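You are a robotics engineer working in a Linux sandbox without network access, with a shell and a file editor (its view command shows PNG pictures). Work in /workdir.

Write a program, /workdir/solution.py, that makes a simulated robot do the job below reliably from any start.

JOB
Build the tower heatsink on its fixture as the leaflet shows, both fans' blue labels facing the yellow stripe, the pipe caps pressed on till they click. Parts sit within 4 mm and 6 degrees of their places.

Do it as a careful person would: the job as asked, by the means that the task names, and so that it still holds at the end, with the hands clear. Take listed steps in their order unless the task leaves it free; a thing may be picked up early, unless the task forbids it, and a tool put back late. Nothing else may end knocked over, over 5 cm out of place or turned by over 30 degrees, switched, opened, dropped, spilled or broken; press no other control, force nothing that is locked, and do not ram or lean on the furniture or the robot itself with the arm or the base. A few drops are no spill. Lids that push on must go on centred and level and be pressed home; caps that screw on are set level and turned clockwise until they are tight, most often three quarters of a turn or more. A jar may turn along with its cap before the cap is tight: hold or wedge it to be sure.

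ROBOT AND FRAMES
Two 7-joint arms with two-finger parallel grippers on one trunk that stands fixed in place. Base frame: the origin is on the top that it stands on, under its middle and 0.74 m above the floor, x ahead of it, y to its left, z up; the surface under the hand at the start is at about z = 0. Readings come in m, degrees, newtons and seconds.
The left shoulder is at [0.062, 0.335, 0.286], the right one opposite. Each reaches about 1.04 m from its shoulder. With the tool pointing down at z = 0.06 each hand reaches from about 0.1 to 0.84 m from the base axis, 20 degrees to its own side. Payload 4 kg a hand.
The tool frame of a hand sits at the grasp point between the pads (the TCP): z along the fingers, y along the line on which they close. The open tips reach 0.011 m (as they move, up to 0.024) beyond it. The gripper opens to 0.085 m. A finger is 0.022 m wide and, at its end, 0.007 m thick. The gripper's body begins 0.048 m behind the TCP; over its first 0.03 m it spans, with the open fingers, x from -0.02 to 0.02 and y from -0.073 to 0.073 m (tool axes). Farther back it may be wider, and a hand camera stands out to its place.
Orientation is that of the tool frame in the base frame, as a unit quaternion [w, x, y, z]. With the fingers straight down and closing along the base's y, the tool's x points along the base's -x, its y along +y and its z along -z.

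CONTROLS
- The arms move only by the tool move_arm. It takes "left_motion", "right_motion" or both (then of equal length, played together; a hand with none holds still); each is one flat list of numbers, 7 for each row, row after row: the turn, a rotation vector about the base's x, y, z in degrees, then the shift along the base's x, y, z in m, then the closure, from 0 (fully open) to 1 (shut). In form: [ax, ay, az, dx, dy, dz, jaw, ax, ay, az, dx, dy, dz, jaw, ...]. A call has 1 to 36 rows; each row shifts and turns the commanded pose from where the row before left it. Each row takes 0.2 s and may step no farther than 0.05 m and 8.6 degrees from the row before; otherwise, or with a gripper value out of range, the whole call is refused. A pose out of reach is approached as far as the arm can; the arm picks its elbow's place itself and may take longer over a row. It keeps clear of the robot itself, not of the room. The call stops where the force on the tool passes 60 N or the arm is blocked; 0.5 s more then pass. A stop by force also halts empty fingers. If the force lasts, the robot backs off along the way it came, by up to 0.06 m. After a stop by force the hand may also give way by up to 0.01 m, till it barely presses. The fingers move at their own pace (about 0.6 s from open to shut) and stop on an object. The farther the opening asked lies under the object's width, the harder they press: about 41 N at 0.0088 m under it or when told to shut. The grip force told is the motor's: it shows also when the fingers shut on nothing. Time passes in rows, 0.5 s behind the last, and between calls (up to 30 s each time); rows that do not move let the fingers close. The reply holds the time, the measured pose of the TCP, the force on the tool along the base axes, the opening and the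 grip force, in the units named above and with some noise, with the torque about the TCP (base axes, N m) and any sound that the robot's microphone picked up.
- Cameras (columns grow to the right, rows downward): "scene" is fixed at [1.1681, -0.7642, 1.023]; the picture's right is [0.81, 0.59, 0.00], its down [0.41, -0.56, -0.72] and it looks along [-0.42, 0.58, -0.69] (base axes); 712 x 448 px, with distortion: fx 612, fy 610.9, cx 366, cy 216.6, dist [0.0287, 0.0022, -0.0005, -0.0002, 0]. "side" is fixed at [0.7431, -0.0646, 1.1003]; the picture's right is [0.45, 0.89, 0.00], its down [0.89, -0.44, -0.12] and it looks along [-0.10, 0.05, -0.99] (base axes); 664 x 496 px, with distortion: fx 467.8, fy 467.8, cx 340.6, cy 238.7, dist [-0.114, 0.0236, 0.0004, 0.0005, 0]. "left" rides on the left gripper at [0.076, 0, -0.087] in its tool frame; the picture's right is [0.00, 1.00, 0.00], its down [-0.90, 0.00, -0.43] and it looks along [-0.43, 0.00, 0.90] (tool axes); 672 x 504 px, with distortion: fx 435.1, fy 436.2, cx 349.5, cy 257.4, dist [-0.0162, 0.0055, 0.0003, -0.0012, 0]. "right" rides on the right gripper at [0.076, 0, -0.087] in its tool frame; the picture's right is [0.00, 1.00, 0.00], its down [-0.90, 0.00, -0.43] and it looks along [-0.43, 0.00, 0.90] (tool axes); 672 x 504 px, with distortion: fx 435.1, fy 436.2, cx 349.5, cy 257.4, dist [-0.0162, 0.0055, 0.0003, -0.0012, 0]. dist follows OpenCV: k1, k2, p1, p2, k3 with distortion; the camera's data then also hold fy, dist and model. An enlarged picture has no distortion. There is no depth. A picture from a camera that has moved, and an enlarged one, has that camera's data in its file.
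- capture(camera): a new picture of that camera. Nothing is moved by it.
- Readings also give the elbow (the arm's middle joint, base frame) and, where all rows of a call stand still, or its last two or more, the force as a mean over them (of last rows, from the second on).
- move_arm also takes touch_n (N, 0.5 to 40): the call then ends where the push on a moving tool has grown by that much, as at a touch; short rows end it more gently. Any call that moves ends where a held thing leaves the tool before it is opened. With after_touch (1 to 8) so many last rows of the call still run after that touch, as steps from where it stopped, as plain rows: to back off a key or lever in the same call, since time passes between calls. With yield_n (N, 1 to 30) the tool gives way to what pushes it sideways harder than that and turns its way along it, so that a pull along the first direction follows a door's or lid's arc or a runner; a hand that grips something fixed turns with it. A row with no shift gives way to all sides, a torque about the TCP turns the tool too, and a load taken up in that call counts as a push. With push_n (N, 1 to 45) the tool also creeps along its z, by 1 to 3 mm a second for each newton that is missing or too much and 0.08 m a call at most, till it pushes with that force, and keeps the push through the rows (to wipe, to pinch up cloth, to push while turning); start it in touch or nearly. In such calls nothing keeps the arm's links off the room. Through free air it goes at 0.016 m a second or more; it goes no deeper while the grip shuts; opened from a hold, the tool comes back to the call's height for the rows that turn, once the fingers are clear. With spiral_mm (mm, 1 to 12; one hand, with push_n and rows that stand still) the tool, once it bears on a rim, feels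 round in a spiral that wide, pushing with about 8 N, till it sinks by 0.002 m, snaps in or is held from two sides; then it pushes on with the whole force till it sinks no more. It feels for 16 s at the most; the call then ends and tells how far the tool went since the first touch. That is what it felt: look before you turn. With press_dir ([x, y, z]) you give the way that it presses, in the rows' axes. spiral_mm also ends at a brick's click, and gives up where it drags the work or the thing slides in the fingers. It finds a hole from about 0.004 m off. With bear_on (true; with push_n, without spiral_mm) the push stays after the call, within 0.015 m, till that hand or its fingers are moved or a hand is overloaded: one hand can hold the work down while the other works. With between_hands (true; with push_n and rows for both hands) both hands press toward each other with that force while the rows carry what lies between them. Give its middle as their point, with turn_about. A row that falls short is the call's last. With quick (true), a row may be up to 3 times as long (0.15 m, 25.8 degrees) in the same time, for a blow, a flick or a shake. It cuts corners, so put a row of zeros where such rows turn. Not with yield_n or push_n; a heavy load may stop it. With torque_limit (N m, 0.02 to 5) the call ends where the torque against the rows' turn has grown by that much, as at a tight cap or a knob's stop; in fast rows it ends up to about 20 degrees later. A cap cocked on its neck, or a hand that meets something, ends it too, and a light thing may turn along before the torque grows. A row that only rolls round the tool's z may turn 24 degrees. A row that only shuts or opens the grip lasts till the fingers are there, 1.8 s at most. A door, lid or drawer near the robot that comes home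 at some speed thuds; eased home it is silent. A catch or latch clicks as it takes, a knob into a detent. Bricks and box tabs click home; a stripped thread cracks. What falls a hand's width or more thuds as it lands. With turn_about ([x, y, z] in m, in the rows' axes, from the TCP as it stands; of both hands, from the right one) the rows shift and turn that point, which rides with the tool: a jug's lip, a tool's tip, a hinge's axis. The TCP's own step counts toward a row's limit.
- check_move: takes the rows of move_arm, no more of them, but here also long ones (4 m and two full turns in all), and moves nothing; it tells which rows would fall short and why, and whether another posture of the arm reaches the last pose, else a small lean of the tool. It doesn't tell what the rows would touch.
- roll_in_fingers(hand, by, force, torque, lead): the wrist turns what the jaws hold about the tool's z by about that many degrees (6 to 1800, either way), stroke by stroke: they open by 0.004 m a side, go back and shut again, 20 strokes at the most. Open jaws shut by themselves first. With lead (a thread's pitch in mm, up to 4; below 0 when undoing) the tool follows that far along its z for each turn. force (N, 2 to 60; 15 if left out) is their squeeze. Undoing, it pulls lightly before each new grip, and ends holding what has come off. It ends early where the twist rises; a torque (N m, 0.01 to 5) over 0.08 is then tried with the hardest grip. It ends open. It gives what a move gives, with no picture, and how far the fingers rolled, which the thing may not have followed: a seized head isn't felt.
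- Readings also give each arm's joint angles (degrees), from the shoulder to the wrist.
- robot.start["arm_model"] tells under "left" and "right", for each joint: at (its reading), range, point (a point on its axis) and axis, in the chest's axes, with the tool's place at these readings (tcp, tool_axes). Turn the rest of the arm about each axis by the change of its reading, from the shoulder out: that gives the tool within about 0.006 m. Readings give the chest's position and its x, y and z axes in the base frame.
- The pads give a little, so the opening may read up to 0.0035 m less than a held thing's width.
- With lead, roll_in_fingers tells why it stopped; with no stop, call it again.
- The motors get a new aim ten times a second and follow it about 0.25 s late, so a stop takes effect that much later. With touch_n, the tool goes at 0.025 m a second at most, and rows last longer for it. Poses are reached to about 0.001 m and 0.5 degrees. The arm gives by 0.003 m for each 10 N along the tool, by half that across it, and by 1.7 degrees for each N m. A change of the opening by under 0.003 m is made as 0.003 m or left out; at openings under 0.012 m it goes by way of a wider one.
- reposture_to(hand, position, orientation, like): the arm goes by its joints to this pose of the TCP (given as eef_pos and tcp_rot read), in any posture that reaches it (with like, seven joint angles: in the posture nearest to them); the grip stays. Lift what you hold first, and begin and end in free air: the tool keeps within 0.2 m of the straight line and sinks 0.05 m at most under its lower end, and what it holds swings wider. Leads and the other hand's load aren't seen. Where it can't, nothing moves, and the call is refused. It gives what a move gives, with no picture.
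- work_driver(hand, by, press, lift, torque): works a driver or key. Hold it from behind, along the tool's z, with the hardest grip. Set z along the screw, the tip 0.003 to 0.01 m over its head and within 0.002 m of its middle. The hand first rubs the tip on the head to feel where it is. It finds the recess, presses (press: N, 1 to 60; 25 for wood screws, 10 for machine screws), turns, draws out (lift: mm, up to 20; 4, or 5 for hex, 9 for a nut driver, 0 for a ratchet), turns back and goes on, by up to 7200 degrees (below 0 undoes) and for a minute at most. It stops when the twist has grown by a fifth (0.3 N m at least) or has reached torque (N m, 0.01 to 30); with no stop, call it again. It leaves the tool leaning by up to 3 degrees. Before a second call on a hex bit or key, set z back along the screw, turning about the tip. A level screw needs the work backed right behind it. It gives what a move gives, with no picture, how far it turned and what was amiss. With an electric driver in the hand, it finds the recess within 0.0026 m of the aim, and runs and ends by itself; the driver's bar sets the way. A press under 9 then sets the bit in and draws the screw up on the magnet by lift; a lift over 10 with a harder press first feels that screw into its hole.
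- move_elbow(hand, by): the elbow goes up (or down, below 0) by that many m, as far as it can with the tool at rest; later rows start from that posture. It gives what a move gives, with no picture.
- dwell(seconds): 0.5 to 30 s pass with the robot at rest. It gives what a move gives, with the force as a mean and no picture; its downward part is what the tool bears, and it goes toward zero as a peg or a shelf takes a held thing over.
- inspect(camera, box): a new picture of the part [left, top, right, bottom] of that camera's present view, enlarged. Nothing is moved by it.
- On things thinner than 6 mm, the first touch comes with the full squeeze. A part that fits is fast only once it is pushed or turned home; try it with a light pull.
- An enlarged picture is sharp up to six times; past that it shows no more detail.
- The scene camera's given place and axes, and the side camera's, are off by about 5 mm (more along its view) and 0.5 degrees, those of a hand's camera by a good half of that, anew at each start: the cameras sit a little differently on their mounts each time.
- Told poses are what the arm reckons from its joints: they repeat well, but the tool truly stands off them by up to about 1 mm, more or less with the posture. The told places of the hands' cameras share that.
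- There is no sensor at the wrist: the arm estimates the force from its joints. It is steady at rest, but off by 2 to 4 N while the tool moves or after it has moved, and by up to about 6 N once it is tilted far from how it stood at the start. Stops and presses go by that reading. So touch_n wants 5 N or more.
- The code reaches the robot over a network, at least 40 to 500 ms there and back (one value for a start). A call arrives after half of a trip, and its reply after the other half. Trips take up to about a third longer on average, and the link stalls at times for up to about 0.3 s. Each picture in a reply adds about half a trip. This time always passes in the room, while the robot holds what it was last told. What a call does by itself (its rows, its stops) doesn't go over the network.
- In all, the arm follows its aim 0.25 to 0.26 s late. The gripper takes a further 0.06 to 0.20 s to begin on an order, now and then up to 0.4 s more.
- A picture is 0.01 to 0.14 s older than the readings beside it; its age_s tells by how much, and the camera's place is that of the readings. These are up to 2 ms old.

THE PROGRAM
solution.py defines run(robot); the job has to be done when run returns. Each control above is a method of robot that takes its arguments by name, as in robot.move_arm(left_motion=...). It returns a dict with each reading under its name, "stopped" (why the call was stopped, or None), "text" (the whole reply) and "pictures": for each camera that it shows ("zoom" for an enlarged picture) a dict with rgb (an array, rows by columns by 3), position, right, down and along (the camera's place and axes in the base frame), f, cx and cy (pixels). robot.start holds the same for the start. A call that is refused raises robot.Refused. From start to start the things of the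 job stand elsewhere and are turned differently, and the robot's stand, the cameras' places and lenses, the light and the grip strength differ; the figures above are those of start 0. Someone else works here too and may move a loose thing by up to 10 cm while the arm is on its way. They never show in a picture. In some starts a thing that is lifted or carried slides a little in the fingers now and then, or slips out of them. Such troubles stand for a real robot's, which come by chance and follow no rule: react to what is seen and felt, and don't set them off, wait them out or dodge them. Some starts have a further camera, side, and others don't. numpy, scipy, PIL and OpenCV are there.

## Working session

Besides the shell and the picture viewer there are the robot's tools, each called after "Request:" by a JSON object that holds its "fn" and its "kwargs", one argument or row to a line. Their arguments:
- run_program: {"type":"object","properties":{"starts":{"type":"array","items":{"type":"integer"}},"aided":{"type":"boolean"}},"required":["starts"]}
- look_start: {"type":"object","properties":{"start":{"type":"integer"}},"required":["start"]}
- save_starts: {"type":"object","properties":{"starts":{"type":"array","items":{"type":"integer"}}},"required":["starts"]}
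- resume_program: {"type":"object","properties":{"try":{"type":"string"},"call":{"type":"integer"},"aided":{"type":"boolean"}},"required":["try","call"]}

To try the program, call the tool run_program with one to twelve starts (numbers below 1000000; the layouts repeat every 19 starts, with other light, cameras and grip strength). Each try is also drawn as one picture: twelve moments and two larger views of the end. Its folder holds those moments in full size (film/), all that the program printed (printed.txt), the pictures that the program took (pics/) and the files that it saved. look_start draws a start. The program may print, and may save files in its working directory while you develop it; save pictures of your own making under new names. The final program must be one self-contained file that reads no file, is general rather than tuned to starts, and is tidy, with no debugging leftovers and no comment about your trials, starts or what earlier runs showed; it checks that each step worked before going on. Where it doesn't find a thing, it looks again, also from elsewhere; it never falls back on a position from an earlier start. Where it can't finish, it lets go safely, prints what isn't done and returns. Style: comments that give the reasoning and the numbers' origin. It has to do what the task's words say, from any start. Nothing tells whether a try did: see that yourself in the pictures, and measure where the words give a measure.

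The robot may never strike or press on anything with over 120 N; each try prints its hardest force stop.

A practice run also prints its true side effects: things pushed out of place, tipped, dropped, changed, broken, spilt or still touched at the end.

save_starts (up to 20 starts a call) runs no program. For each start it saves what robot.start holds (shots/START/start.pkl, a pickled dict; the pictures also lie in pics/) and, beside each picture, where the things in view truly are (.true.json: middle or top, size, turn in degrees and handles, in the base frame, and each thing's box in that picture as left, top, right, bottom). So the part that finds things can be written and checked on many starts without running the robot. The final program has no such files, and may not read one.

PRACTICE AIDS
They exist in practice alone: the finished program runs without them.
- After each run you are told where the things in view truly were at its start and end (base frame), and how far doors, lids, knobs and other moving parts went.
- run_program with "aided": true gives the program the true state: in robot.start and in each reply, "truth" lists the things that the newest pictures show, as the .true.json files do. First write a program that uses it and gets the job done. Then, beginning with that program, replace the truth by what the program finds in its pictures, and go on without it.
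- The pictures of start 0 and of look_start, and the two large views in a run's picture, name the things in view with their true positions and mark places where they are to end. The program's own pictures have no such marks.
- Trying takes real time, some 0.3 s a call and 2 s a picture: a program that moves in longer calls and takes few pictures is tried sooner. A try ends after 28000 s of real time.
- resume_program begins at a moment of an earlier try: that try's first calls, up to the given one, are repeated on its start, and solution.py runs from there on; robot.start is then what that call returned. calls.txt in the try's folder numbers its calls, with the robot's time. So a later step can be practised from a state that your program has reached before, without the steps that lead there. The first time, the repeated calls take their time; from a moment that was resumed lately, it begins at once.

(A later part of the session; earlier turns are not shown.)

```bash
cd /workdir && cat dev/p5_hand.py
```

```text
# ------------------------------------------------------------------ moving a hand

CROSSING = 0.195        # the tallest things, the tower's pipes, end at 0.174 m; all crosses above this


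class Trouble(Exception):
    """Something did not work; the text tells what."""


class Setback(Trouble):
    """A trouble after which the step can be begun again."""


class Load:
    """A part in the fingers.  held: its pose in the tool's frame; origin: where it was taken from;
    hang: how far it can reach below the TCP."""

    def __init__(self, kind, grip, held, origin):
        self.kind, self.grip, self.held, self.origin = kind, grip, held, origin
        self.hang = max(np.linalg.norm(apply(held, [0, 0, -kind.height])), 0.03)


class Hand:
    def __init__(self, robot, name):
        self.robot, self.name = robot, name
        self.side = 1 if name == "left" else -1
        self.inward = 180 - 90 * self.side          # the yaw with the camera toward the bench's middle
        self.middle = 180 - 25 * self.side          # the wrist's mid-range when reaching to the fixture
        self.mount = np.eye(4)
        self.opening = OPEN
        self.load = None
        self.clicks = 0
        self.reply = robot.start
        self.aim = self.pose                        # where the rows sent so far should have put the tool

    def reading(self, name):
        return np.array(self.reply[f"{self.name}_{name}"], float)

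    @property
    def pose(self):
        return pose(self.reading("eef_pos"), Rotation.from_quat(np.roll(self.reading("tcp_rot"), -1)).as_matrix())

    @property
    def width(self):
        return float(self.reading("gripper_width"))

    def offset(self, target):
        """Distance (m) and angle (degrees) from the measured pose to a target."""
        gap = inverse(self.pose) @ target
        return np.linalg.norm(gap[:3, 3]), np.linalg.norm(turn_vector(gap[:3, :3]))

    def _rows(self, start, end, step):
        first, last = to_angles(start[:3, :3], self.middle), to_angles(end[:3, :3], self.middle)
        shift, swing = end[:3, 3] - start[:3, 3], last - first
        count = max(np.linalg.norm(shift) / (step or 0.028), (np.linalg.norm(swing[:2]) + abs(swing[2])) / 5)
        shares = np.linspace(0, 1, max(1, int(np.ceil(count))) + 1)
        if step is None:        # eased at both ends; the fastest row is 1.5 times the mean one
            shares = shares ** 2 * (3 - 2 * shares)
        turns = [from_angles(first + swing * share) for share in shares]
        return [[*turn_vector(turns[k + 1] @ turns[k].T), *shift * (shares[k + 1] - shares[k])]
                for k in range(len(shares) - 1)]

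    def move(self, *targets, opening=None, step=None, rest=1, **options):
        """Goes straight through the targets, in even rows of `step` if that is given.
        Tells whether it got through without a stop."""
        if opening is not None:
            self.opening = min(opening, OPEN)
        distance, angle = self.offset(self.aim)
        if distance > 2 * MM or angle > 1:
            self.aim = self.pose
        rows = []
        for target in targets:
            rows += self._rows(self.aim, target, step)
            self.aim = target
        rows += [[0] * 6] * rest
        for first in range(0, len(rows), 36):
            motion = [float(v) for row in rows[first:first + 36] for v in (*row, 1 - self.opening / OPEN)]
            self.reply = self.robot.move_arm(**{f"{self.name}_motion": motion}, **options)
            log_move(self, options)  # dev
            sounds = self.reply["text"].partition("heard:")[2].partition("\n")[0]
            self.clicks += "snap" in sounds or "click" in sounds
            if self.reply["stopped"]:
                self.aim = self.pose
                break
        if self.load and (self.width < self.load.grip.width - 4 * MM or "left the tool" in str(self.reply["stopped"])):
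            name, self.load = self.load.kind.name, None
            raise Setback(f"the {name} slipped out of the fingers")
        return not self.reply["stopped"]

    def go(self, *targets, **options):
        """A move through free air, which has to arrive."""
        through = self.move(*targets, **options)
        if through and self.offset(targets[-1])[0] > 0.005:       # as after a press, which leaves the aim too low
            through = self.move(targets[-1], rest=3)
        distance, angle = self.offset(targets[-1])
        if not through or distance > 0.01 or angle > 5:
            raise Setback(f"the {self.name} arm was held up ({self.reply['stopped'] or 'out of reach'})")

    def nudge(self, shift, **options):
        """Adds a shift to whatever was asked last, also under load."""
        self.aim = self.pose
        return self.move(shifted(self.aim, shift), **options)

    def settle(self, target):
        """Goes to the target and makes up what a long move has left over.  The joints stick and slip
        by about 0.6 mm, so nothing finer is asked for, and only part of the gap is sent at a time."""
        self.go(target, rest=2)
        for _ in range(3):
            gap = target[:3, 3] - self.pose[:3, 3]
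            if np.abs(gap[:2]).max() < 0.7 * MM and abs(gap[2]) < 1.2 * MM:
                break
            self.aim = shifted(target, -0.6 * gap)
            self.go(target)

    def travel(self, target, wary=False, **options):
        """Up, across above everything, and down to the target; if wary, feeling its way down."""
        shoulder = self.reading("joint angles")[:3]
        if not self.load and (abs(shoulder[0]) > 90 or shoulder[1] < -15 or abs(shoulder[2]) > 100):
            self.park()         # passing close to the shoulder has wound the arm up toward its stops
        level = CROSSING + (self.load.hang if self.load else 0.03)
        wary = wary and target[2, 3] < level
        here, over = self.pose, shifted(target, Z * max(0, level - target[2, 3]))
        way = [shifted(here, Z * max(0, level - here[2, 3])), over]
        self.go(*way, *[target] * (not wary), rest=2, **options)
        if wary and self.feel(target, 5 * MM, 10, rest=2):
            raise Setback(f"the {self.name} hand met something on its way down")

    def reach(self, target, opening=OPEN):
        """Takes the empty hand to a pose, feeling its way once it is low; tells whether it got there."""
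        try:
            distance, angle = self.offset(target)
            if distance > 0.11 or angle > 20 or target[2, 3] > CROSSING:
                self.travel(target, wary=True, opening=opening)
            else:
                self.feel(target, 5 * MM, 10, rest=2, opening=opening)
            distance, angle = self.offset(target)
            if distance < 0.01 and angle < 5 and not self.reply["stopped"]:
                return True
        except Setback as setback:
            print("Setback:", setback)
        self.withdraw(0, 0.04, step=0.01, rest=3)
        return False

    def feel(self, target, step, force=7, rest=0, **options):
        """Goes to the target in rows of `step` until it feels a touch; tells whether it felt one."""
        return not self.move(target, step=step, rest=rest, touch_n=force, **options)

    def lower(self, depth, step, force=7):
        return self.feel(shifted(self.aim, -Z * depth), step, force)

    def rise(self, height, **options):
        self.go(shifted(self.pose, Z * height), **options)

    def withdraw(self, level, least=0.0, **options):
        """Takes the empty hand up to that level, or as near to it as the arm reaches."""
        self.move(shifted(self.pose, Z * max(least, level - self.pose[2, 3])), **options)

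    def set_opening(self, opening):
        self.move(opening=opening, rest=4)

    def let_go(self):
        opening, self.load = self.load.grip.opening, None
        self.set_opening(opening)

    def park(self):
        """Aside and out of the other arm's way, elbow up and wrist in the middle of its range."""
        self.withdraw(0.35)
        self.reply = self.robot.reposture_to(
            hand=self.name, position=[0.45, 0.34 * self.side, 0.35], like=[0, 20, 0, 95, 0, 65, 0],
            orientation=[float(v) for v in np.roll(Rotation.from_matrix(attitude(180)).as_quat(), 1)])
        self.aim = self.pose

    def look(self, point=None, radius=0.0):
        """A picture of this hand's camera; with a point, enlarged to `radius` round it."""
        picture = None
        if point is not None:
            lens = self.robot.start["pictures"][self.name]
            local = apply(inverse(self.pose @ CAMERA @ self.mount), point)
            size = np.array(lens["rgb"].shape[1::-1])
            half = size / size[1] * radius * lens["f"] / local[2]
            if np.all(2 * half < size):
                centre = np.clip(local[:2] / local[2] * lens["f"] + [lens["cx"], lens["cy"]], half, size - half)
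                box = [int(v) for v in (*(centre - half), *(centre + half))]
                picture = self.robot.inspect(camera=self.name, box=box)["pictures"]["zoom"]
        if picture is None:
            picture = self.robot.capture(camera=self.name)["pictures"][self.name]
        log_picture(self, picture)  # dev
        return View(picture, self.pose[:3, 3], self.mount, self.width)

    def look_from(self, point, rotation, distance, radius=1.0, aside=0.0):
        """A picture from that far in that attitude, or from as near to there as the hand gets."""
        self.reach(facing(point + aside, rotation, distance))
        return self.look(point, radius)
```

```bash
cd /workdir && sed -n 1,250p dev/p6_job.py
```

```text
# ------------------------------------------------------------------ the job

# The leaflet's order, with each part's place (mm) beside and above the seat of its sort.  Pipes and
# caps go in from the far end, so that the right hand always has room on its own side.
STEPS = ([(BASE, 0, 0, 0)] + [(PIPE, 0, y, 0) for y in HOLES] + [(BRACKET, 0, 0, 0), (CRADLE, 0, 0, 0)]
         + [(FIN, 0, 0, 14 * n) for n in range(5)] + [(FAN, -35, 0, 0), (FAN, 35, 0, 0), (COVER, 0, 0, 0)]
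         + [(CAP, 0, y, 0) for y in HOLES])

FROM_ABOVE = attitude(180, 25)      # the camera looks straight down

# Boxes (low corner, high corner; the tower's frame) that the hand has to keep out of.
BENCH = ([-1, -1, -1], [1, 1, 0])
LEAFLET = [([-1, -0.3, 0], [-0.22 - 0.75 * z, 0.3, z]) for z in np.arange(0.02, 0.25, 0.02)]       # it leans back


class Job:
    def __init__(self, robot):
        self.left, self.right = Hand(robot, "left"), Hand(robot, "right")
        self.active = None
        self.tower = {}                         # the tower's foot on the fixture, as each arm reckons it
        self.known = defaultdict(list)          # for each kind, where loose ones were last seen
        self.done = 0                           # how many of the steps are built

    def use(self, hand):
        if self.active not in (None, hand):
            self.active.park()
        self.active = hand

    # -------------------------------------------------------------- getting ready

    def prepare(self):
        for hand in (self.left, self.right):
            hand.set_opening(OPEN)
            hand.park()
        self.use(self.left)
        fixture = self.find_fixture(self.left)
        for hand in (self.left, self.right):
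            self.use(hand)
            fixture = self.tower[hand] = self.calibrate(hand, fixture)

    def find_fixture(self, hand):
        for x, y in ((0.52, 0), (0.52, 0.2), (0.52, -0.15), (0.65, 0), (0.45, 0.08)):
            fixture = find_fixture(hand.look_from(np.array([x, y, 0]), FROM_ABOVE, 0.45))
            if fixture is not None:
                return fixture
        raise Trouble("the fixture was not found")

    def calibrate(self, hand, fixture):
        """The camera is up to 5 mm off its told place, more than any hole forgives.  Turning the
        hand over the fixture shows that error, and shifting it shows the camera's roll.
        Good pictures agree to about 0.1 mm; if they do not, all are taken again from a little aside."""
        results = []
        for aside in (0, 0.02, -0.02):
            sightings = []
            for spin, lean, shift in ((180, 0, 0), (90, 0, 0), (0, 0, 0.06), (0, 0, -0.06), (0, 36, 0), (0, 0, 0)):
                rotation = attitude(hand.inward + spin * hand.side, lean)
                view = hand.look_from(fixture[:3, 3], rotation, 0.3, 0.055, X * (shift + aside))
                pixels = find_sockets(view, fixture)
                if pixels is not None:
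                    sightings.append((view, pixels))
            if len(sightings) >= 5:
                results.append(calibrate(sightings, fixture))
                log("cal", hand.name, len(sightings), six(results[-1][0]), six(results[-1][1]), round(results[-1][2], 3))  # dev
                if results[-1][2] < 0.3:
                    break
        if results:
            hand.mount, fixture, misfit = min(results, key=lambda result: result[2])
            if misfit < 1:
                return fixture
        raise Trouble(f"the {hand.name} camera could not be calibrated on the fixture")

    # -------------------------------------------------------------- keeping clear

    def room(self, points, *more):
        """How far each point is from what has been built, and from further boxes."""
        boxes = [([0, 0, -1], [0, 0, -1]), *more]
        for kind, *place in STEPS[:self.done]:
            top = np.array(place) * MM + Z * kind.seat
            boxes.append((top - [*kind.half, kind.height], top + [*kind.half, 0]))
        low, high = np.moveaxis(np.array(boxes), 1, 0)[:, :, None]
        points = apply(inverse(self.tower[self.active]), points)
        return np.linalg.norm(points - np.clip(points, low, high), axis=-1).min(0)

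    def in_sight(self, eye, part):
        """Whether the line of sight to a part passes the tower, whose own parts are not to be taken."""
        return self.room(np.linspace(part[:3, 3], eye, 100)).min() > 0.006

    def overlap(self, tool, opening):
        """By how many mm in all the hand would cut into the tower, the bench and the leaflet."""
        balls = hand_balls(opening)
        return np.ceil(np.maximum(balls[:, 3] - self.room(apply(tool, balls[:, :3]), BENCH, *LEAFLET), 0).sum() / MM)

    # -------------------------------------------------------------- finding

    def candidates(self, kind, home, other, lost):
        """Places to try: those seen before, then what searches from ever other places turn up, beginning
        where a part was `lost`.  Gives the kind (standing or fallen), the pose, and whether it was seen clearly."""
        while self.known[kind]:
            yield kind, self.known[kind].pop(0), True
        searches = [(home, 0, 0.29), (home, 0.06, 0.14), (home, 0, 0), (home, -0.12, 0.18), (home, -0.04, 0.42),
                    (other, 0.06, 0.2), (other, -0.08, 0.3)]
        searches = [(hand, self.tower[hand][:3, 3] + [ahead, aside * hand.side, 0]) for hand, ahead, aside in searches]
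        tried = defaultdict(list)
        for hand, point in [(self.active, lost)] * (lost is not None) + searches:
            def doubt(sighting):
                return (point is lost) * np.linalg.norm(sighting[2][:2, 3] - point[:2]) - sighting[0]

            self.use(hand)
            view = hand.look_from(point * [1, 1, 0], FROM_ABOVE, 0.45)
            found = sorted(((support, kind, T) for support, T in find(kind, view, self.in_sight)), key=doubt)
            self.known[kind] = [T for support, _, T in found if support > 0.62]
            doubtful = [sighting for sighting in found if sighting[0] <= 0.62]
            while self.known[kind]:
                yield kind, self.known[kind].pop(0), True
            for state in kind.fallen:
                doubtful += [(support, state, T) for support, T in find(state, view, self.in_sight)]
            for _, state, T in sorted(doubtful, key=doubt)[:5]:
                if all(np.linalg.norm(T[:3, 3] - before[:3, 3]) > 0.005 for before in tried[state]):
                    tried[state].append(T)
                    yield state, T, False

    def spot(self, kind, hand, part):
        """Looks closely where a part is thought to be, at that height.  Gives the fit and the picture."""
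        view = hand.look(part[:3, 3] - Z * min(kind.height, 0.06) / 2, kind.half[1] + 0.028)
        fit = fit_near(kind, view, part, 8)
        if kind.half[0] > 0.015 and fit.support < 0.85:         # a corner may rest on a neighbour
            tilted = Fit([view], kind.outline, fit.pose, [3, 3, 3, 5, 5, 3], reaches=(3.0, 2.0, 1.0, 0.5))
            fit = tilted if tilted.support > fit.support + 0.1 else fit
        log("close", kind.name, six(fit.pose), quality(fit), view, kind, fit)  # dev
        return fit, view

    def study(self, kind, hand, seen):
        """Measures a part from up to three sides, whatever its height and slant.  Gives its pose,
        or None if there is none, and the pictures."""
        views = []
        for spin in (0, 90, 180, 135, 45, -45):
            rotation = attitude(hand.inward + spin * hand.side, 3)
            tool = facing(seen[:3, 3], rotation, 0.32)
            if len(views) < 3 and self.in_sight((tool @ CAMERA)[:3, 3], seen) and not self.overlap(tool, OPEN):
                views.append(hand.look_from(seen[:3, 3], rotation, 0.32, kind.half[1] + 0.035))
        if len(views) < 2:
            return None, views
        fit = fit_askew(kind, views, seen)
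        log("askew", kind.name, kind is not kind.standing, six(seen), len(views), six(fit.pose), quality(fit), views[0], kind, fit)  # dev
        sunk = self.tower[hand][2, 3] - FIXTURE_TOP + kind.height - fit.pose[2, 3]       # into the bench
        shade = np.mean([kind.looks_right(view, fit.pose) for view in views])       # metal glares from some sides
        if kind.matches(fit) and sunk < 0.005 and shade >= 0.5 and self.in_sight(views[0].eye, fit.pose):
            return shifted(fit.pose, Z * max(0.0, sunk)), views
        return None, views

    def label_side(self, hand, fan):
        """A fan's pose with x pointing out of its label; None if no label shows."""
        for named in sorted((fan, fan @ HALF_TURN), key=lambda T: abs(yaw_of(T))):
            middle = apply(named, [0.0125, 0, -0.04])
            if shows_label(hand.look_from(middle, named[:3, :3] @ attitude(180, -15), 0.28, 0.06), named):
                return named
        return None

    # -------------------------------------------------------------- taking

    def holds(self, kind, hand, part):
        """Ways to take a part for which there is room, best first: its pose (named as the way
        needs it), a grip, and the tool's pose in the part's frame."""
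        ways = []
        for grip in kind.grips:
            if kind.round:
                pairs = [(flat_pose(part[:3, 3], spin * hand.side), hand.inward) for spin in (0, 90, 45, -45)]
            elif kind is FAN:           # its label fixes its name, but the camera may be on either side
                pairs = [(part, yaw) for yaw in ((0, 180) if abs(wrap(yaw_of(part))) > 110 else (180, 0))]
            else:
                if kind in (LYING_PIPE, LYING_CAP):         # only the right arm can then bring it to the tower
                    pairs = [(part, 270), (part, 90)][:2 if grip.then else hand is self.right]
                else:
                    spins = range(0, 360, 90 if kind is LYING_FAN else 180)
                    pairs = [(part @ flat_pose([0, 0, 0], spin), hand.inward) for spin in spins]
                pairs.sort(key=lambda pair: abs(wrap(yaw_of(pair[0]) + pair[1] - hand.inward)))
            ways += [(named, grip, grip.tool(yaw)) for named, yaw in pairs]
        return [(named, grip, tool) for named, grip, tool in ways if not self.overlap(named @ tool, grip.opening)]

    def take_as_seen(self, kind, hand, seen):
        """The short way, for a part that stands level on its mat; tells whether the hand now holds it."""
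        ways = self.holds(kind, hand, seen)
        if not ways or np.linalg.norm(seen[:2, 3] - self.tower[hand][:2, 3]) < 0.15:
            return False
        part, grip, tool = ways[0]
        aside = X * 0.035 * kind.round      # else pipes hide each other, and a wrong height does not show
        if not hand.reach(shifted(part @ tool, Z * (grip.depth + 0.09) + aside)):
            return False
        fit, view = self.spot(kind, hand, part)
        part = fit.pose
        if not (kind.matches(fit) and kind.looks_right(view, part)):
            return False
        if kind is FAN and not (apply(inverse(part), view.eye)[0] > 0.03 and shows_label(view, part)):
            part = self.label_side(hand, part)
        return part is not None and self.grasp(kind, hand, part, 1.5 * MM)

    def take_after_study(self, kind, hand, seen):
        """The long way, for a part that has been dropped or moved."""
        hand.withdraw(0.12, rest=0)         # before the fingers open
        part, views = self.study(kind, hand, seen)
        if kind is FAN and part is not None:
            part = self.label_side(hand, part)
        if part is None or not self.grasp(kind, hand, part, 4 * MM):
            return False
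        if kind is LYING_PIPE and way_out(views, part).any():
            log("way out", way_out(views, part) / MM)  # dev
            hand.feel(shifted(hand.aim, way_out(views, part) + Z * 0.002), 3 * MM, 9)
            hand.let_go()
            raise Setback("the heat pipe had to be drawn out from under another part")
        return True

    def grasp(self, kind, hand, seen, agree):
        """Takes a part, unless a last look from just above finds it more than `agree` off or
        something is in the fingers' way at every grip."""
        for part, grip, tool in self.holds(kind, hand, seen):
            back = part[:3, 2] * (grip.depth + 0.015)
            if not hand.reach(shifted(part @ tool, back), grip.opening):
                log("not reached", six(hand.pose), six(part @ tool))  # dev
                continue
            fit, _ = self.spot(kind, hand, part)
            again = fit.pose
            if not kind.matches(fit, 0.8) or np.linalg.norm(again[:3, 3] - part[:3, 3]) > agree:      # the fingers hide some
                return False
            hand.settle(shifted(again @ tool, back))
            if hand.feel(again @ tool, 3 * MM, 9) and hand.offset(again @ tool)[0] > grip.short:
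                log("touched at pick", six(hand.pose), six(again @ tool))  # dev
                hand.go(shifted(hand.pose, back), step=5 * MM)
                continue
            self.close_on(kind, hand, again, grip, tool)
            return True
        return False

    def close_on(self, kind, hand, part, grip, tool):
        held = inverse(hand.pose) @ part
        held[1, 3] = inverse(tool)[1, 3]        # the pads centre it
        hand.set_opening(0)
        if abs(hand.width - grip.width) > 4 * MM:
            hand.set_opening(grip.opening)
            raise Setback(f"the fingers did not close on the {kind.name}")
        if not grip.then:
            kind, held, part = kind.standing, held @ kind.upright, part @ kind.upright
        hand.load = Load(kind, grip, held, part)

    def lay_ready(self, hand):
        """Sets the held part down where there is room for its proper grip: on the bench between the
        fixture and the leaflet, but the thin bracket jutting out over the fixture's corner."""
        load, kind, (lean, spin) = hand.load, hand.load.kind, hand.load.grip.then
        rest = pose(rotation=turn(X * -lean * hand.side) @ attitude(hand.inward + spin * hand.side)) @ load.held
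```

```bash
cd /workdir && sed -n 250,470p dev/p6_job.py; cat build.py dev/debug.py dev/cases.py /tmp/mkcase.py /tmp/ed.py
```

```text
        rest = pose(rotation=turn(X * -lean * hand.side) @ attitude(hand.inward + spin * hand.side)) @ load.held
        corners = np.array([[x, y, z] for x in (-1, 1) for y in (-1, 1) for z in (-1, 0)]) * [*kind.half, kind.height]
        corners = apply(rest, corners)
        if lean:
            load.hang = np.linalg.norm(corners, axis=1).max()
        rest = shifted(rest, -np.array([*corners.mean(0)[:2], corners[:, 2].min()]))
        spots = [[-0.146, aside * hand.side, -FIXTURE_TOP] for aside in (0, 0.04, 0.08)]
        places = [self.tower[hand] @ shifted(rest, spot) for spot in ([[-0.055, 0.062 * hand.side, 0]] if kind is BRACKET else spots)]
        self.set_down(hand, min(places, key=lambda place: self.overlap(place @ inverse(load.held), load.grip.opening)))

    def pick(self, kind, lost):
        """Takes a loose part with the hand on whose side it is; gives that hand."""
        home, other = (self.left, self.right) if kind in (FIN, FAN) else (self.right, self.left)
        for state, seen, sure in self.candidates(kind, home, other, lost):
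            across = (seen[1, 3] - self.tower[home][1, 3]) * other.side
            hand = other if across > 0.1 else home
            self.use(hand)
            if (sure and self.take_as_seen(state, hand, seen)) or self.take_after_study(state, hand, seen):
                hand.go(shifted(hand.aim, Z * 0.03), step=6 * MM, rest=0)       # out of the rack, clear of neighbours
                if hand.load.grip.then:
                    self.lay_ready(hand)
                    raise Setback(f"the {kind.name} had to be set down for a better grip")
                return hand
        raise Trouble(f"no loose {kind.name} was found that could be taken")

    def measure_load(self, hand, felt=False):
        """Measures how the part, which is about upright, sits in the fingers; tells whether that worked.
        It can slide along the pads and turn between them.  With a round part one picture cannot tell a
        slide down from one sideways: it is taken to be down, unless its height has been `felt`."""
        load, kind = hand.load, hand.load.kind
        expected = hand.pose @ load.held
        view = hand.look(expected[:3, 3] - Z * min(kind.height, 0.04) / 2, 1 if kind is PIPE else kind.half[1] + 0.018)
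        pads = pose(apply(view.tool, Z * 0.012), attitude(to_angles(view.tool[:3, :3], 0)[2]))
        if kind.round:
            slack = [3, 1, 0, 0.7, 2, 0] if felt else [0.3, 1, 3, 0.7, 2, 0]
            spans = dict(ry=(6, 0.2) if kind is PIPE else (15, 3), **{"x" if felt else "z": (10, 0.4)})
            reaches, blur = (1.5, 0.8, 0.5), 0.4 * MM
        else:
            slack, spans = [2, 1, 2, 2 if kind is CRADLE else 0.5, 2, 0.7], dict(x=(9, 1), z=(12, 1), ry=(12, 1))
            reaches, blur = (2.0, 1.0, 0.5), 0.7 * MM
        fit = Fit([view], kind.held_outline, view.tool @ load.held, slack, pads, reaches)
        if fit.support < 0.9 or fit.weakest < 0.7:
            guess = ranked([view], kind.held_outline, variations(fit.pose, pads, **spans), blur)[0]
            wide = Fit([view], kind.held_outline, guess, slack, pads, reaches[1:])
            fit = wide if wide.support > fit.support + 0.03 else fit
        log("held", kind.name, six(inverse(pads) @ fit.pose @ inverse(view.tool @ load.held) @ pads), quality(fit), view, kind, fit)  # dev
        if kind.matches(fit):
            load.held = inverse(view.tool) @ fit.pose
        return kind.matches(fit)

    # -------------------------------------------------------------- putting in

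    def seat(self, kind, hand, place):
        return self.tower[hand] @ pose(place + Z * kind.seat)

    def put(self, hand, place):
        """Lowers the held part to its seat by touch and lets go."""
        load, kind = hand.load, hand.load.kind
        seat, ahead = self.seat(kind, hand, place), self.tower[hand][:3, 0]
        # How high above its seat a part first meets something: the locators, the base's top, the
        # top of the fins, and for all else the pipes' tips.
        entry = {BASE: 0.008, PIPE: 0.020, FAN: 0.080}.get(kind, PIPE.seat - place[2] - kind.seat + kind.height)
        outward = ahead * np.sign(place[0]) * 2.5 * MM          # keeps a fan clear of the fins
        hover = shifted(seat, Z * (entry + 0.008) + outward)
        plain = ahead * -0.042 * (kind is PIPE)                 # a pipe's end shows badly over its bore
        tolerance = {PIPE: 0.007, CAP: 0.007}.get(kind, 0.0035)

        def above_seat():
            return (hand.pose @ load.held)[2, 3] - seat[2, 3]

        hand.travel(shifted(hover, plain) @ inverse(load.held))
        hand.clicks, felt = 0, False
        for _ in range(4):
            if not self.measure_load(hand, felt):
                hand.go(shifted(hand.aim, Z * 0.02 - ahead * 0.03), rest=2)       # before another background
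                if not self.measure_load(hand, felt):
                    raise Setback(f"the {kind.name} could not be made out in the fingers")
            hand.settle(hover @ inverse(load.held))
            if kind is FAN:
                touched = hand.lower(above_seat() - 0.016, 4 * MM)
                if not touched:
                    hand.settle(shifted(seat, Z * 0.016 + outward * 0.1) @ inverse(load.held))
                    touched = hand.lower(0.008, 1.2 * MM)
            else:
                touched = hand.lower(min(0.02, above_seat() - 0.002), 1.2 * MM)
            log("entry", touched, round(above_seat() / MM, 1), hand.reading("force"))  # dev
            if not touched and above_seat() > 0.005:
                touched = hand.lower(above_seat() - 0.003, 3 * MM)
            if not touched:
                touched = hand.lower(above_seat() + 0.006, 0.6 * MM, 6)
            log("seat", touched, round(above_seat() / MM, 1), hand.reading("force"), six(inverse(seat) @ hand.pose @ load.held))  # dev
            if kind is PIPE and abs(above_seat() - entry) < 0.012:      # it stands on the base's top
                load.held = load.held @ pose(Z * (entry - above_seat()))
                if felt:
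                    hand.move(push_n=8, spiral_mm=4, press_dir=[0, 0, -1], rest=3)
                    log("spiral", round(above_seat() / MM, 1))  # dev
                felt = True
            if above_seat() < tolerance:
                return hand.let_go()
            hand.rise(max(0.002, entry + 0.008 - above_seat()), step=4 * MM)
            hand.go(shifted(hand.aim, plain), rest=2)
        raise Setback(f"the {kind.name} would not go down to its seat")

    def press(self, hand, seat):
        """Presses a cap with the shut fingertips, harder step by step, until it clicks.  It takes up
        to 45 N, and the arm gives 0.3 mm for each newton."""
        above = pose(seat[:3, 3] + Z * (tip_reach(0) + 0.01), attitude(hand.inward))
        hand.rise(0.03)
        for _ in range(3):
            hand.go(shifted(above, Z * 0.015), opening=0, rest=4)
            hand.settle(above)
            hand.lower(0.016, 1 * MM)
            log("on cap", round((hand.pose[2, 3] - tip_reach(0) - seat[2, 3]) / MM, 1), hand.clicks)  # dev
            start, rest = hand.pose[:3, 3], hand.reading("force")
            for _ in range(12):
                push = hand.reading("force")[2] - rest[2]
                if push > (15 if hand.clicks else 50):
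                    break
                drift = (hand.pose[:3, 3] - start) * [1, 1, 0]
                hand.nudge(-Z * min(0.003, (54 - push) * 0.3 * MM) - drift, step=1.5 * MM, rest=2)
                log("press", round((hand.pose[2, 3] - tip_reach(0) - seat[2, 3]) / MM, 1), hand.reading("force"), drift / MM, hand.clicks)  # dev
            hand.nudge(Z * 0.025, step=3 * MM)
            if hand.clicks:
                return
        raise Trouble("a pipe cap did not click")

    def is_seated(self, kind, hand, place):
        """Looks whether a part sits in its place, from a second side if the first leaves doubt."""
        seat = self.seat(kind, hand, place)
        point, radius = seat[:3, 3], max(kind.half[1], 0.03) + 0.015
        hand.withdraw(0.245, 0.05)
        hand.move(shifted(hand.aim, X * 0.03 * (kind in (PIPE, BRACKET))), opening=OPEN, rest=3)
        for side in (None, 180, hand.inward):
            view = hand.look(point, radius) if side is None else hand.look_from(point, attitude(side, 10), 0.28, radius)
            if kind.round:
                fit = fit_near(kind, view, seat, 4, kind.rim_outline)
            else:
                guess = ranked([view], kind.rim_outline, variations(seat, seat, x=(3, 0.75), y=(3, 0.75)))[0]
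                fit = Fit([view], kind.rim_outline, guess, [2, 2, 1.5, 1, 1, 2])
            off = inverse(seat) @ fit.pose
            log("seated", kind.name, six(off), quality(fit), view, kind, fit)  # dev
            if (fit.support > (0.68 if kind.round else 0.55) and np.linalg.norm(off[:3, 3]) < 0.004
                    and np.linalg.norm(turn_vector(off[:3, :3])) < 6 and kind.looks_right(view, fit.pose)):
                if kind is BASE:        # its locators leave it some play, and all else goes by the base
                    shift = inverse(seat) @ Fit([view], kind.outline, seat, [2, 2, 0, 0, 0, 2]).pose
                    self.tower = {h: T @ shift for h, T in self.tower.items()}
                return True
        return False

    # -------------------------------------------------------------- letting go and going on

    def set_down(self, hand, place):
        """Stands the held part on the bench, by touch."""
        hand.travel(shifted(place, Z * 0.035) @ inverse(hand.load.held), wary=True)
        hand.lower(0.05, 2 * MM, 6)
        hand.let_go()
        hand.nudge(-0.04 * hand.pose[:3, 2], step=5 * MM)

    def clear_away(self, hand):
        """After a trouble: a held part goes back where it came from, and the empty hand goes up."""
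        if hand.load:
            try:
                hand.rise(max(0.0, CROSSING + hand.load.hang - hand.pose[2, 3]), step=8 * MM)
                self.set_down(hand, hand.load.origin)
            except Setback as setback:
                print("While putting a part back,", setback)
                if hand.load:
                    hand.lower(0.3, 4 * MM)
                    hand.let_go()
        hand.withdraw(0.25, 0.02, step=0.015)
        hand.set_opening(OPEN)

    def build(self, kind, place):
        """One step of the leaflet, begun again after a setback."""
        lost = None
        for _ in range(8):
            try:
                hand = self.pick(kind, lost)
                self.put(hand, place)
            except Setback as setback:
                print("Setback:", setback)
                log("TROUBLE", setback, six(self.active.pose))  # dev
                hand = self.active
                lost = (hand.load.origin if hand.load else hand.pose)[:3, 3]
                over_tower = np.linalg.norm(lost[:2] - self.tower[hand][:2, 3]) < 0.12 and not hand.load
                self.clear_away(hand)
                self.known[kind] = []
                if not (over_tower and self.is_seated(kind, hand, place)):      # it may have slid home
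                    continue
            if kind is CAP:
                self.press(hand, self.seat(kind, hand, place))
            if not self.is_seated(kind, hand, place):
                raise Trouble(f"the {kind.name} is not seen in its place")
            return
        raise Trouble(f"the {kind.name} could not be put in")


def run(robot):
    job = Job(robot)
    try:
        job.prepare()
        for kind, *place in STEPS:
            log("----", kind.name, place, job.active.reply["time"], job)  # dev
            job.build(kind, np.array(place) * MM)
            job.done += 1
        print("The heatsink is built.")
    except (Trouble, robot.Refused) as trouble:
        log("FAILED", trouble)  # dev
        print(f"Not finished: {trouble}.  Not built in:", ", ".join(step[0].name for step in STEPS[job.done:]))
    if job.active:
        try:
            job.clear_away(job.active)
            job.active.park()
        except (Trouble, robot.Refused) as trouble:
            print("The hand could not be parked:", trouble)
import glob,sys,re
src=''.join(open(f).read() for f in sorted(glob.glob('/workdir/dev/p[0-9]_*.py')))
if 'final' in sys.argv: src=''.join(l for l in src.splitlines(True) if not l.rstrip().endswith('# dev'))
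else: src+=open('/workdir/dev/debug.py').read()+''.join(open(f).read() for f in sys.argv[1:])
compile(src,'solution.py','exec'); open('/workdir/solution.py','w').write(src); print(len(src.splitlines()),'lines')


import pickle
from PIL import Image, ImageDraw
np.set_printoptions(suppress=True, precision=2, linewidth=200)
_N = [0]; _S = []
def six(T): return np.round(np.concatenate([T[:3, 3] * 1e3, turn_vector(T[:3, :3])]), 1)
def quality(f): return f"q {f.support:.2f}/{f.weakest:.2f}"
def log(*a):
    a = list(a)
    if a and isinstance(a[-1], Job):
        j = a.pop(); _S.append(dict(time=a[-1], mounts={h.name: h.mount.tolist() for h in j.tower}, tower={h.name: T.tolist() for h, T in j.tower.items()}, active=j.active.name))
        pickle.dump(_S, open("state.pkl", "wb"))
    if a and isinstance(a[-1], Fit):
        fit, kind, view = a.pop(), a.pop(), a.pop()
        I = Image.fromarray((255 * (view.rgb / 255) ** 0.8).astype(np.uint8)); D = ImageDraw.Draw(I)
        P = apply(fit.pose, fit.outline(apply(inverse(fit.pose), view.eye))[0])
        for (u, v), s in zip(view.project(P), view.sees(P)): D.rectangle([u - .5, v - .5, u + .5, v + .5], fill=(255, 0, 0) if s else (255, 255, 0))
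        I.save(f"o{_N[0]:03d}_{a[0]}.jpg", quality=88); a.append(f"#{_N[0]}")
    with open("log.txt", "a") as f: print(*a, file=f)
def log_move(h, options):
    r = h.reply
    extra = [l[:260] for l in r["text"].split("\n") if not l.startswith(("left_", "right_", "time", "chest", "left joints", "right joints"))]
    with open("log.txt", "a") as f:
        print("      mv", h.name[0], r["time"], h.reading("eef_pos") * 1e3, "d", np.round((h.pose[:3, 3] - h.aim[:3, 3]) * 1e3, 1), "F", h.reading("force"), "w", round(h.width * 1e3, 1),
              "q", np.round(h.reading("joint angles")).astype(int), options or "", extra or "", file=f)
def log_picture(h, p):
    _N[0] += 1
    pickle.dump(dict(p, tcp=h.pose[:3, 3], mount=h.mount, width=h.width), open(f"v{_N[0]:03d}.pkl", "wb"))

CASES = [{'time': 145.4, 'mounts': {'left': [[0.9999949077803547, -0.0030548153359532767, 0.0009233182676180513, -0.0004536059295583552], [0.0030567215521574756, 0.9999931853061172, -0.0020702160945809127, 0.0028522626637487764], [-0.0009169878476122381, 0.0020730278794339747, 0.999997430841049, 0.003698865615930709], [0.0, 0.0, 0.0, 1.0]], 'right': [[0.999983944409639, -0.0017763084443889025, -0.00538104555365982, -0.0017089642275925966], [0.001769894918898854, 0.9999977180456053, -0.0011964010857720261, -0.0011124097838871012], [0.005383158451710805, 0.0011868579916624997, 0.9999848063711726, 0.003192422291003004], [0.0, 0.0, 0.0, 1.0]]}, 'tower': {'left': [[0.999998727768498, 0.0015951367920873654, 0.0, 0.49969163797201366], [-0.0015951367920873654, 0.9999987277684981, 0.0, 0.00024413578441136684], [0.0, 0.0, 0.9999999999999999, 0.018528050556607074], [0.0, 0.0, 0.0, 1.0]], 'right': [[0.9999998454208437, -0.0005560200435478307, 0.0, 0.4989556677636714], [0.000556020043547831, 0.9999998454208439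, 0.0, 0.0002521327765982395], [0.0, 0.0, 0.9999999999999999, 0.01880108191996539], [0.0, 0.0, 0.0, 1.0]]}, 'active': 'right', 'done': 0}]
def restored(robot):
    job = Job(robot)
    c = min(CASES, key=lambda c: abs(c["time"] - robot.start["time"]))
    for h in (job.left, job.right):
        h.mount = np.array(c["mounts"][h.name]); job.tower[h] = np.array(c["tower"][h.name])
    if any(n not in robot.start.get("pictures", {}) for n in ("left", "right")):
        robot.start["pictures"] = {n: robot.capture(camera=n)["pictures"][n] for n in ("left", "right")}
    job.done = c["done"]
    job.active = min((job.left, job.right), key=lambda h: -np.linalg.norm(h.pose[:3, 3] - [0.45, 0.34 * h.side, 0.35]))
    return job
import pickle,sys
C=[]
for a in sys.argv[1:]:
    run,call=a.split(':'); d=f'/workdir/runs/{run}/'
    t=[float(l.split()[1]) for l in open(d+'calls.txt') if l.split() and l.split()[0]==call][0]
    S=pickle.load(open(d+'state.pkl','rb')); k=max(i for i,s in enumerate(S) if s['time']<=t+0.01)
    C.append(dict(S[k],time=t,done=k)); print(a,t,'step',k)
open('/workdir/dev/cases.py','w').write('\nCASES = '+repr(C)+'''
def restored(robot):
    job = Job(robot)
    c = min(CASES, key=lambda c: abs(c["time"] - robot.start["time"]))
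    for h in (job.left, job.right):
        h.mount = np.array(c["mounts"][h.name]); job.tower[h] = np.array(c["tower"][h.name])
    if any(n not in robot.start.get("pictures", {}) for n in ("left", "right")):
        robot.start["pictures"] = {n: robot.capture(camera=n)["pictures"][n] for n in ("left", "right")}
    job.done = c["done"]
    job.active = min((job.left, job.right), key=lambda h: -np.linalg.norm(h.pose[:3, 3] - [0.45, 0.34 * h.side, 0.35]))
    return job
''')
def sub(f,a,b):
    s=open(f).read(); assert s.count(a)==1,(f,a,s.count(a)); open(f,'w').write(s.replace(a,b))
def between(f,a,b,new):
    s=open(f).read(); i=s.index(a); j=s.index(b,i); open(f,'w').write(s[:i]+new+s[j:])
J='/workdir/dev/p6_job.py'; H='/workdir/dev/p5_hand.py'; P='/workdir/dev/p4_parts.py'; G='/workdir/dev/p1_geometry.py'; W='/workdir/dev/p2_vision.py'
```

```bash
cd /workdir/runs/044_start111 && grep -v "      mv" log.txt | tail -70 | cut -c1-220; ls | tail -60 | tr '\n' ' '
```

```text
askew pipe cap True [ 497.8 -119.7   13.9    0.     0.    88.7] 2 [ 492.  -111.8   49.7    5.     5.5   97.8] q 0.38/0.15 #175
survey pipe cap [8. 8.] [ 499.5 -278.8   27.     0.     0.     0. ] q 0.65/0.60
survey pipe cap [8. 8.] [ 585.3 -458.7   27.     0.     0.     0. ] q 0.60/0.70
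survey pipe cap [8. 8.] [ 614.8 -435.9   27.     0.     0.     0. ] q 0.65/0.50
survey pipe cap [8. 8.] [ 517.8 -224.6   27.     0.     0.     0. ] q 0.57/0.50
close pipe cap [ 503.8 -270.8   27.     0.     0.     0. ] q 0.42/0.30 #177
ends ['q 0.23/0.30']
askew pipe cap False [ 499.5 -278.8   27.     0.     0.     0. ] 3 [ 500.9 -271.7   14.     0.     0.     0. ] q 0.23/0.30 #180
close pipe cap [ 612.3 -431.4   27.     0.     0.     0. ] q 0.12/0.00 #181
ends ['q 0.22/0.10']
askew pipe cap False [ 614.8 -435.9   27.     0.     0.     0. ] 3 [ 621.9 -439.3   64.8    0.     0.     0. ] q 0.22/0.10 #184
survey pipe cap [ 7.8 10.5] [ 620.9 -464.1   13.9    0.    -0.     0.8] q 0.66/0.18
survey pipe cap [ 7.8 10.5] [ 621.6 -414.7   13.8    0.     0.     0.2] q 0.55/0.18
survey pipe cap [ 7.8 10.5] [ 582.4 -457.8   13.8   -0.    -0.    78.7] q 0.46/0.46
survey pipe cap [ 7.8 10.5] [ 513.6 -326.7   13.8   -0.    -0.    90.1] q 0.42/0.03
survey pipe cap [8. 8.] [ 519.9 -378.4   27.     0.     0.     0. ] q 0.50/0.00
survey pipe cap [8. 8.] [ 520.1 -459.1   27.     0.     0.     0. ] q 0.50/0.00
survey pipe cap [8. 8.] [ 519.6 -419.    27.     0.     0.     0. ] q 0.50/0.00
survey pipe cap [8. 8.] [ 520.2 -338.8   27.     0.     0.     0. ] q 0.50/0.00
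ends ['q 0.78/0.90']
askew pipe cap False [ 585.3 -458.7   27.     0.     0.     0. ] 3 [ 584.7 -459.9   28.1    0.     0.     0. ] q 0.78/0.90 #187
ends ['q 0.27/0.20']
askew pipe cap False [ 517.8 -224.6   27.     0.     0.     0. ] 3 [ 519.8 -211.6   14.1    0.     0.     0. ] q 0.27/0.20 #190
ends ['q 0.27/0.20']
askew pipe cap False [ 516.8 -278.9   27.     0.     0.     0. ] 3 [ 518.8 -273.3   12.2    0.     0.     0. ] q 0.27/0.20 #193
ends ['q 0.26/0.08', 'q 0.33/0.18']
askew pipe cap True [ 621.6 -414.7   13.8    0.     0.     0.2] 3 [ 623.5 -416.3    5.6   -0.7  -24.5 -177.1] q 0.33/0.18 #196
survey pipe cap [8. 8.] [804.4  42.8  27.    0.    0.    0. ] q 0.55/0.20
survey pipe cap [8. 8.] [563.2  25.5  27.    0.    0.    0. ] q 0.50/0.30
survey pipe cap [8. 8.] [765.3 411.2  27.    0.    0.    0. ] q 0.47/0.30
survey pipe cap [8. 8.] [767.4 354.2  27.    0.    0.    0. ] q 0.43/0.30
survey pipe cap [ 7.8 10.5] [623.8 137.4  13.8   0.    0.    0.2] q 0.71/0.53
survey pipe cap [ 7.8 10.5] [623.8  88.3  13.8  -0.   -0.   -0.7] q 0.74/0.41
survey pipe cap [ 7.8 10.5] [624.1 112.9  13.8  -0.    0.  179.7] q 0.49/0.41
survey pipe cap [ 7.8 10.5] [791.3 100.1  13.9  -0.   -0.   42.2] q 0.42/0.29
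survey pipe cap [8. 8.] [796. 105.  27.   0.   0.   0.] q 0.38/0.00
survey pipe cap [8. 8.] [770.1 387.5  27.    0.    0.    0. ] q 0.24/0.00
survey pipe cap [8. 8.] [780.8 409.8  27.    0.    0.    0. ] q 0.21/0.00
survey pipe cap [8. 8.] [684.7 193.4  27.    0.    0.    0. ] q 0.19/0.00
ends ['q 0.28/0.08', 'q 0.30/0.12']
askew pipe cap True [623.8 137.4  13.8   0.    0.    0.2] 3 [ 623.8  133.3    5.1    0.   -21.9 -178.4] q 0.30/0.12 #200
ends ['q 0.00/0.00']
askew pipe cap False [804.4  42.8  27.    0.    0.    0. ] 3 [804.4  42.8  27.    0.    0.    0. ] q 0.00/0.00 #203
ends ['q 0.40/0.30']
askew pipe cap False [563.2  25.5  27.    0.    0.    0. ] 3 [563.4  22.   18.5   0.    0.    0. ] q 0.40/0.30 #206
ends ['q 0.31/0.06', 'q 0.31/0.18']
askew pipe cap True [624.1 112.9  13.8  -0.    0.  179.7] 3 [ 624.4  133.8    5.6   -0.    -3.  -179.9] q 0.31/0.06 #209
survey pipe cap [8. 8.] [258.  211.2  27.    0.    0.    0. ] q 0.52/0.40
survey pipe cap [8. 8.] [495.3 265.9  27.    0.    0.    0. ] q 0.45/0.30
survey pipe cap [8. 8.] [547.4 334.3  27.    0.    0.    0. ] q 0.40/0.30
survey pipe cap [8. 8.] [560.2  27.4  27.    0.    0.    0. ] q 0.40/0.20
survey pipe cap [ 7.8 10.5] [220.2 101.5  13.8  -0.   -0.  179.6] q 0.60/0.42
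survey pipe cap [ 7.8 10.5] [620.2  91.3  13.7  -0.    0.   -0.3] q 0.54/0.40
survey pipe cap [ 7.8 10.5] [219.7 131.5  13.8  -0.   -0.    3.5] q 0.50/0.18
survey pipe cap [ 7.8 10.5] [255.4 124.4  13.9   0.    0.   -0.2] q 0.50/0.17
survey pipe cap [8. 8.] [533.3 583.4  27.    0.    0.    0. ] q 0.26/0.00
survey pipe cap [8. 8.] [226.9 138.8  27.    0.    0.    0. ] q 0.25/0.00
survey pipe cap [8. 8.] [227.7 115.4  27.    0.    0.    0. ] q 0.21/0.00
survey pipe cap [8. 8.] [227.7 103.9  27.    0.    0.    0. ] q 0.20/0.00
ends ['q 0.30/0.12', 'q 0.28/0.12']
askew pipe cap True [220.2 101.5  13.8  -0.   -0.  179.6] 3 [223.9 112.1  19.4   0.2 -19.3 176.6] q 0.30/0.12 #213
ends ['q 0.37/0.12', 'q 0.34/0.12']
askew pipe cap True [620.2  91.3  13.7  -0.    0.   -0.3] 3 [623.8  86.9   5.8   8.6  -0.6  -0.5] q 0.37/0.12 #216
ends ['q 0.21/0.10']
askew pipe cap False [258.  211.2  27.    0.    0.    0. ] 3 [249.7 203.2  13.2   0.    0.    0. ] q 0.21/0.10 #219
ends ['q 0.35/0.08', 'q 0.33/0.00']
askew pipe cap True [440.  -65.   13.8  -0.   -0.   89.4] 3 [439.6 -56.2   5.5  -0.6  -0.5  88.1] q 0.35/0.08 #222
ends ['q 0.29/0.12', 'q 0.32/0.17']
askew pipe cap True [219.7 131.5  13.8  -0.   -0.    3.5] 3 [ 223.6  139.1   19.9   -0.1  -23.  -173.5] q 0.32/0.17 #225
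FAILED no loose pipe cap was found that could be taken
v166.pkl v167.pkl v168.pkl v169.pkl v170.pkl v171.pkl v172.pkl v173.pkl v174.pkl v175.pkl v176.pkl v177.pkl v178.pkl v179.pkl v180.pkl v181.pkl v182.pkl v183.pkl v184.pkl v185.pkl v186.pkl v187.pkl v188.pkl v189.pkl v190.pkl v191.pkl v192.pkl v193.pkl v194.pkl v195.pkl v196.pkl v197.pkl v198.pkl v199.pkl v200.pkl v201.pkl v202.pkl v203.pkl v204.pkl v205.pkl v206.pkl v207.pkl v208.pkl v209.pkl v210.pkl v211.pkl v212.pkl v213.pkl v214.pkl v215.pkl v216.pkl v217.pkl v218.pkl v219.pkl v220.pkl v221.pkl v222.pkl v223.pkl v224.pkl v225.pkl 
```

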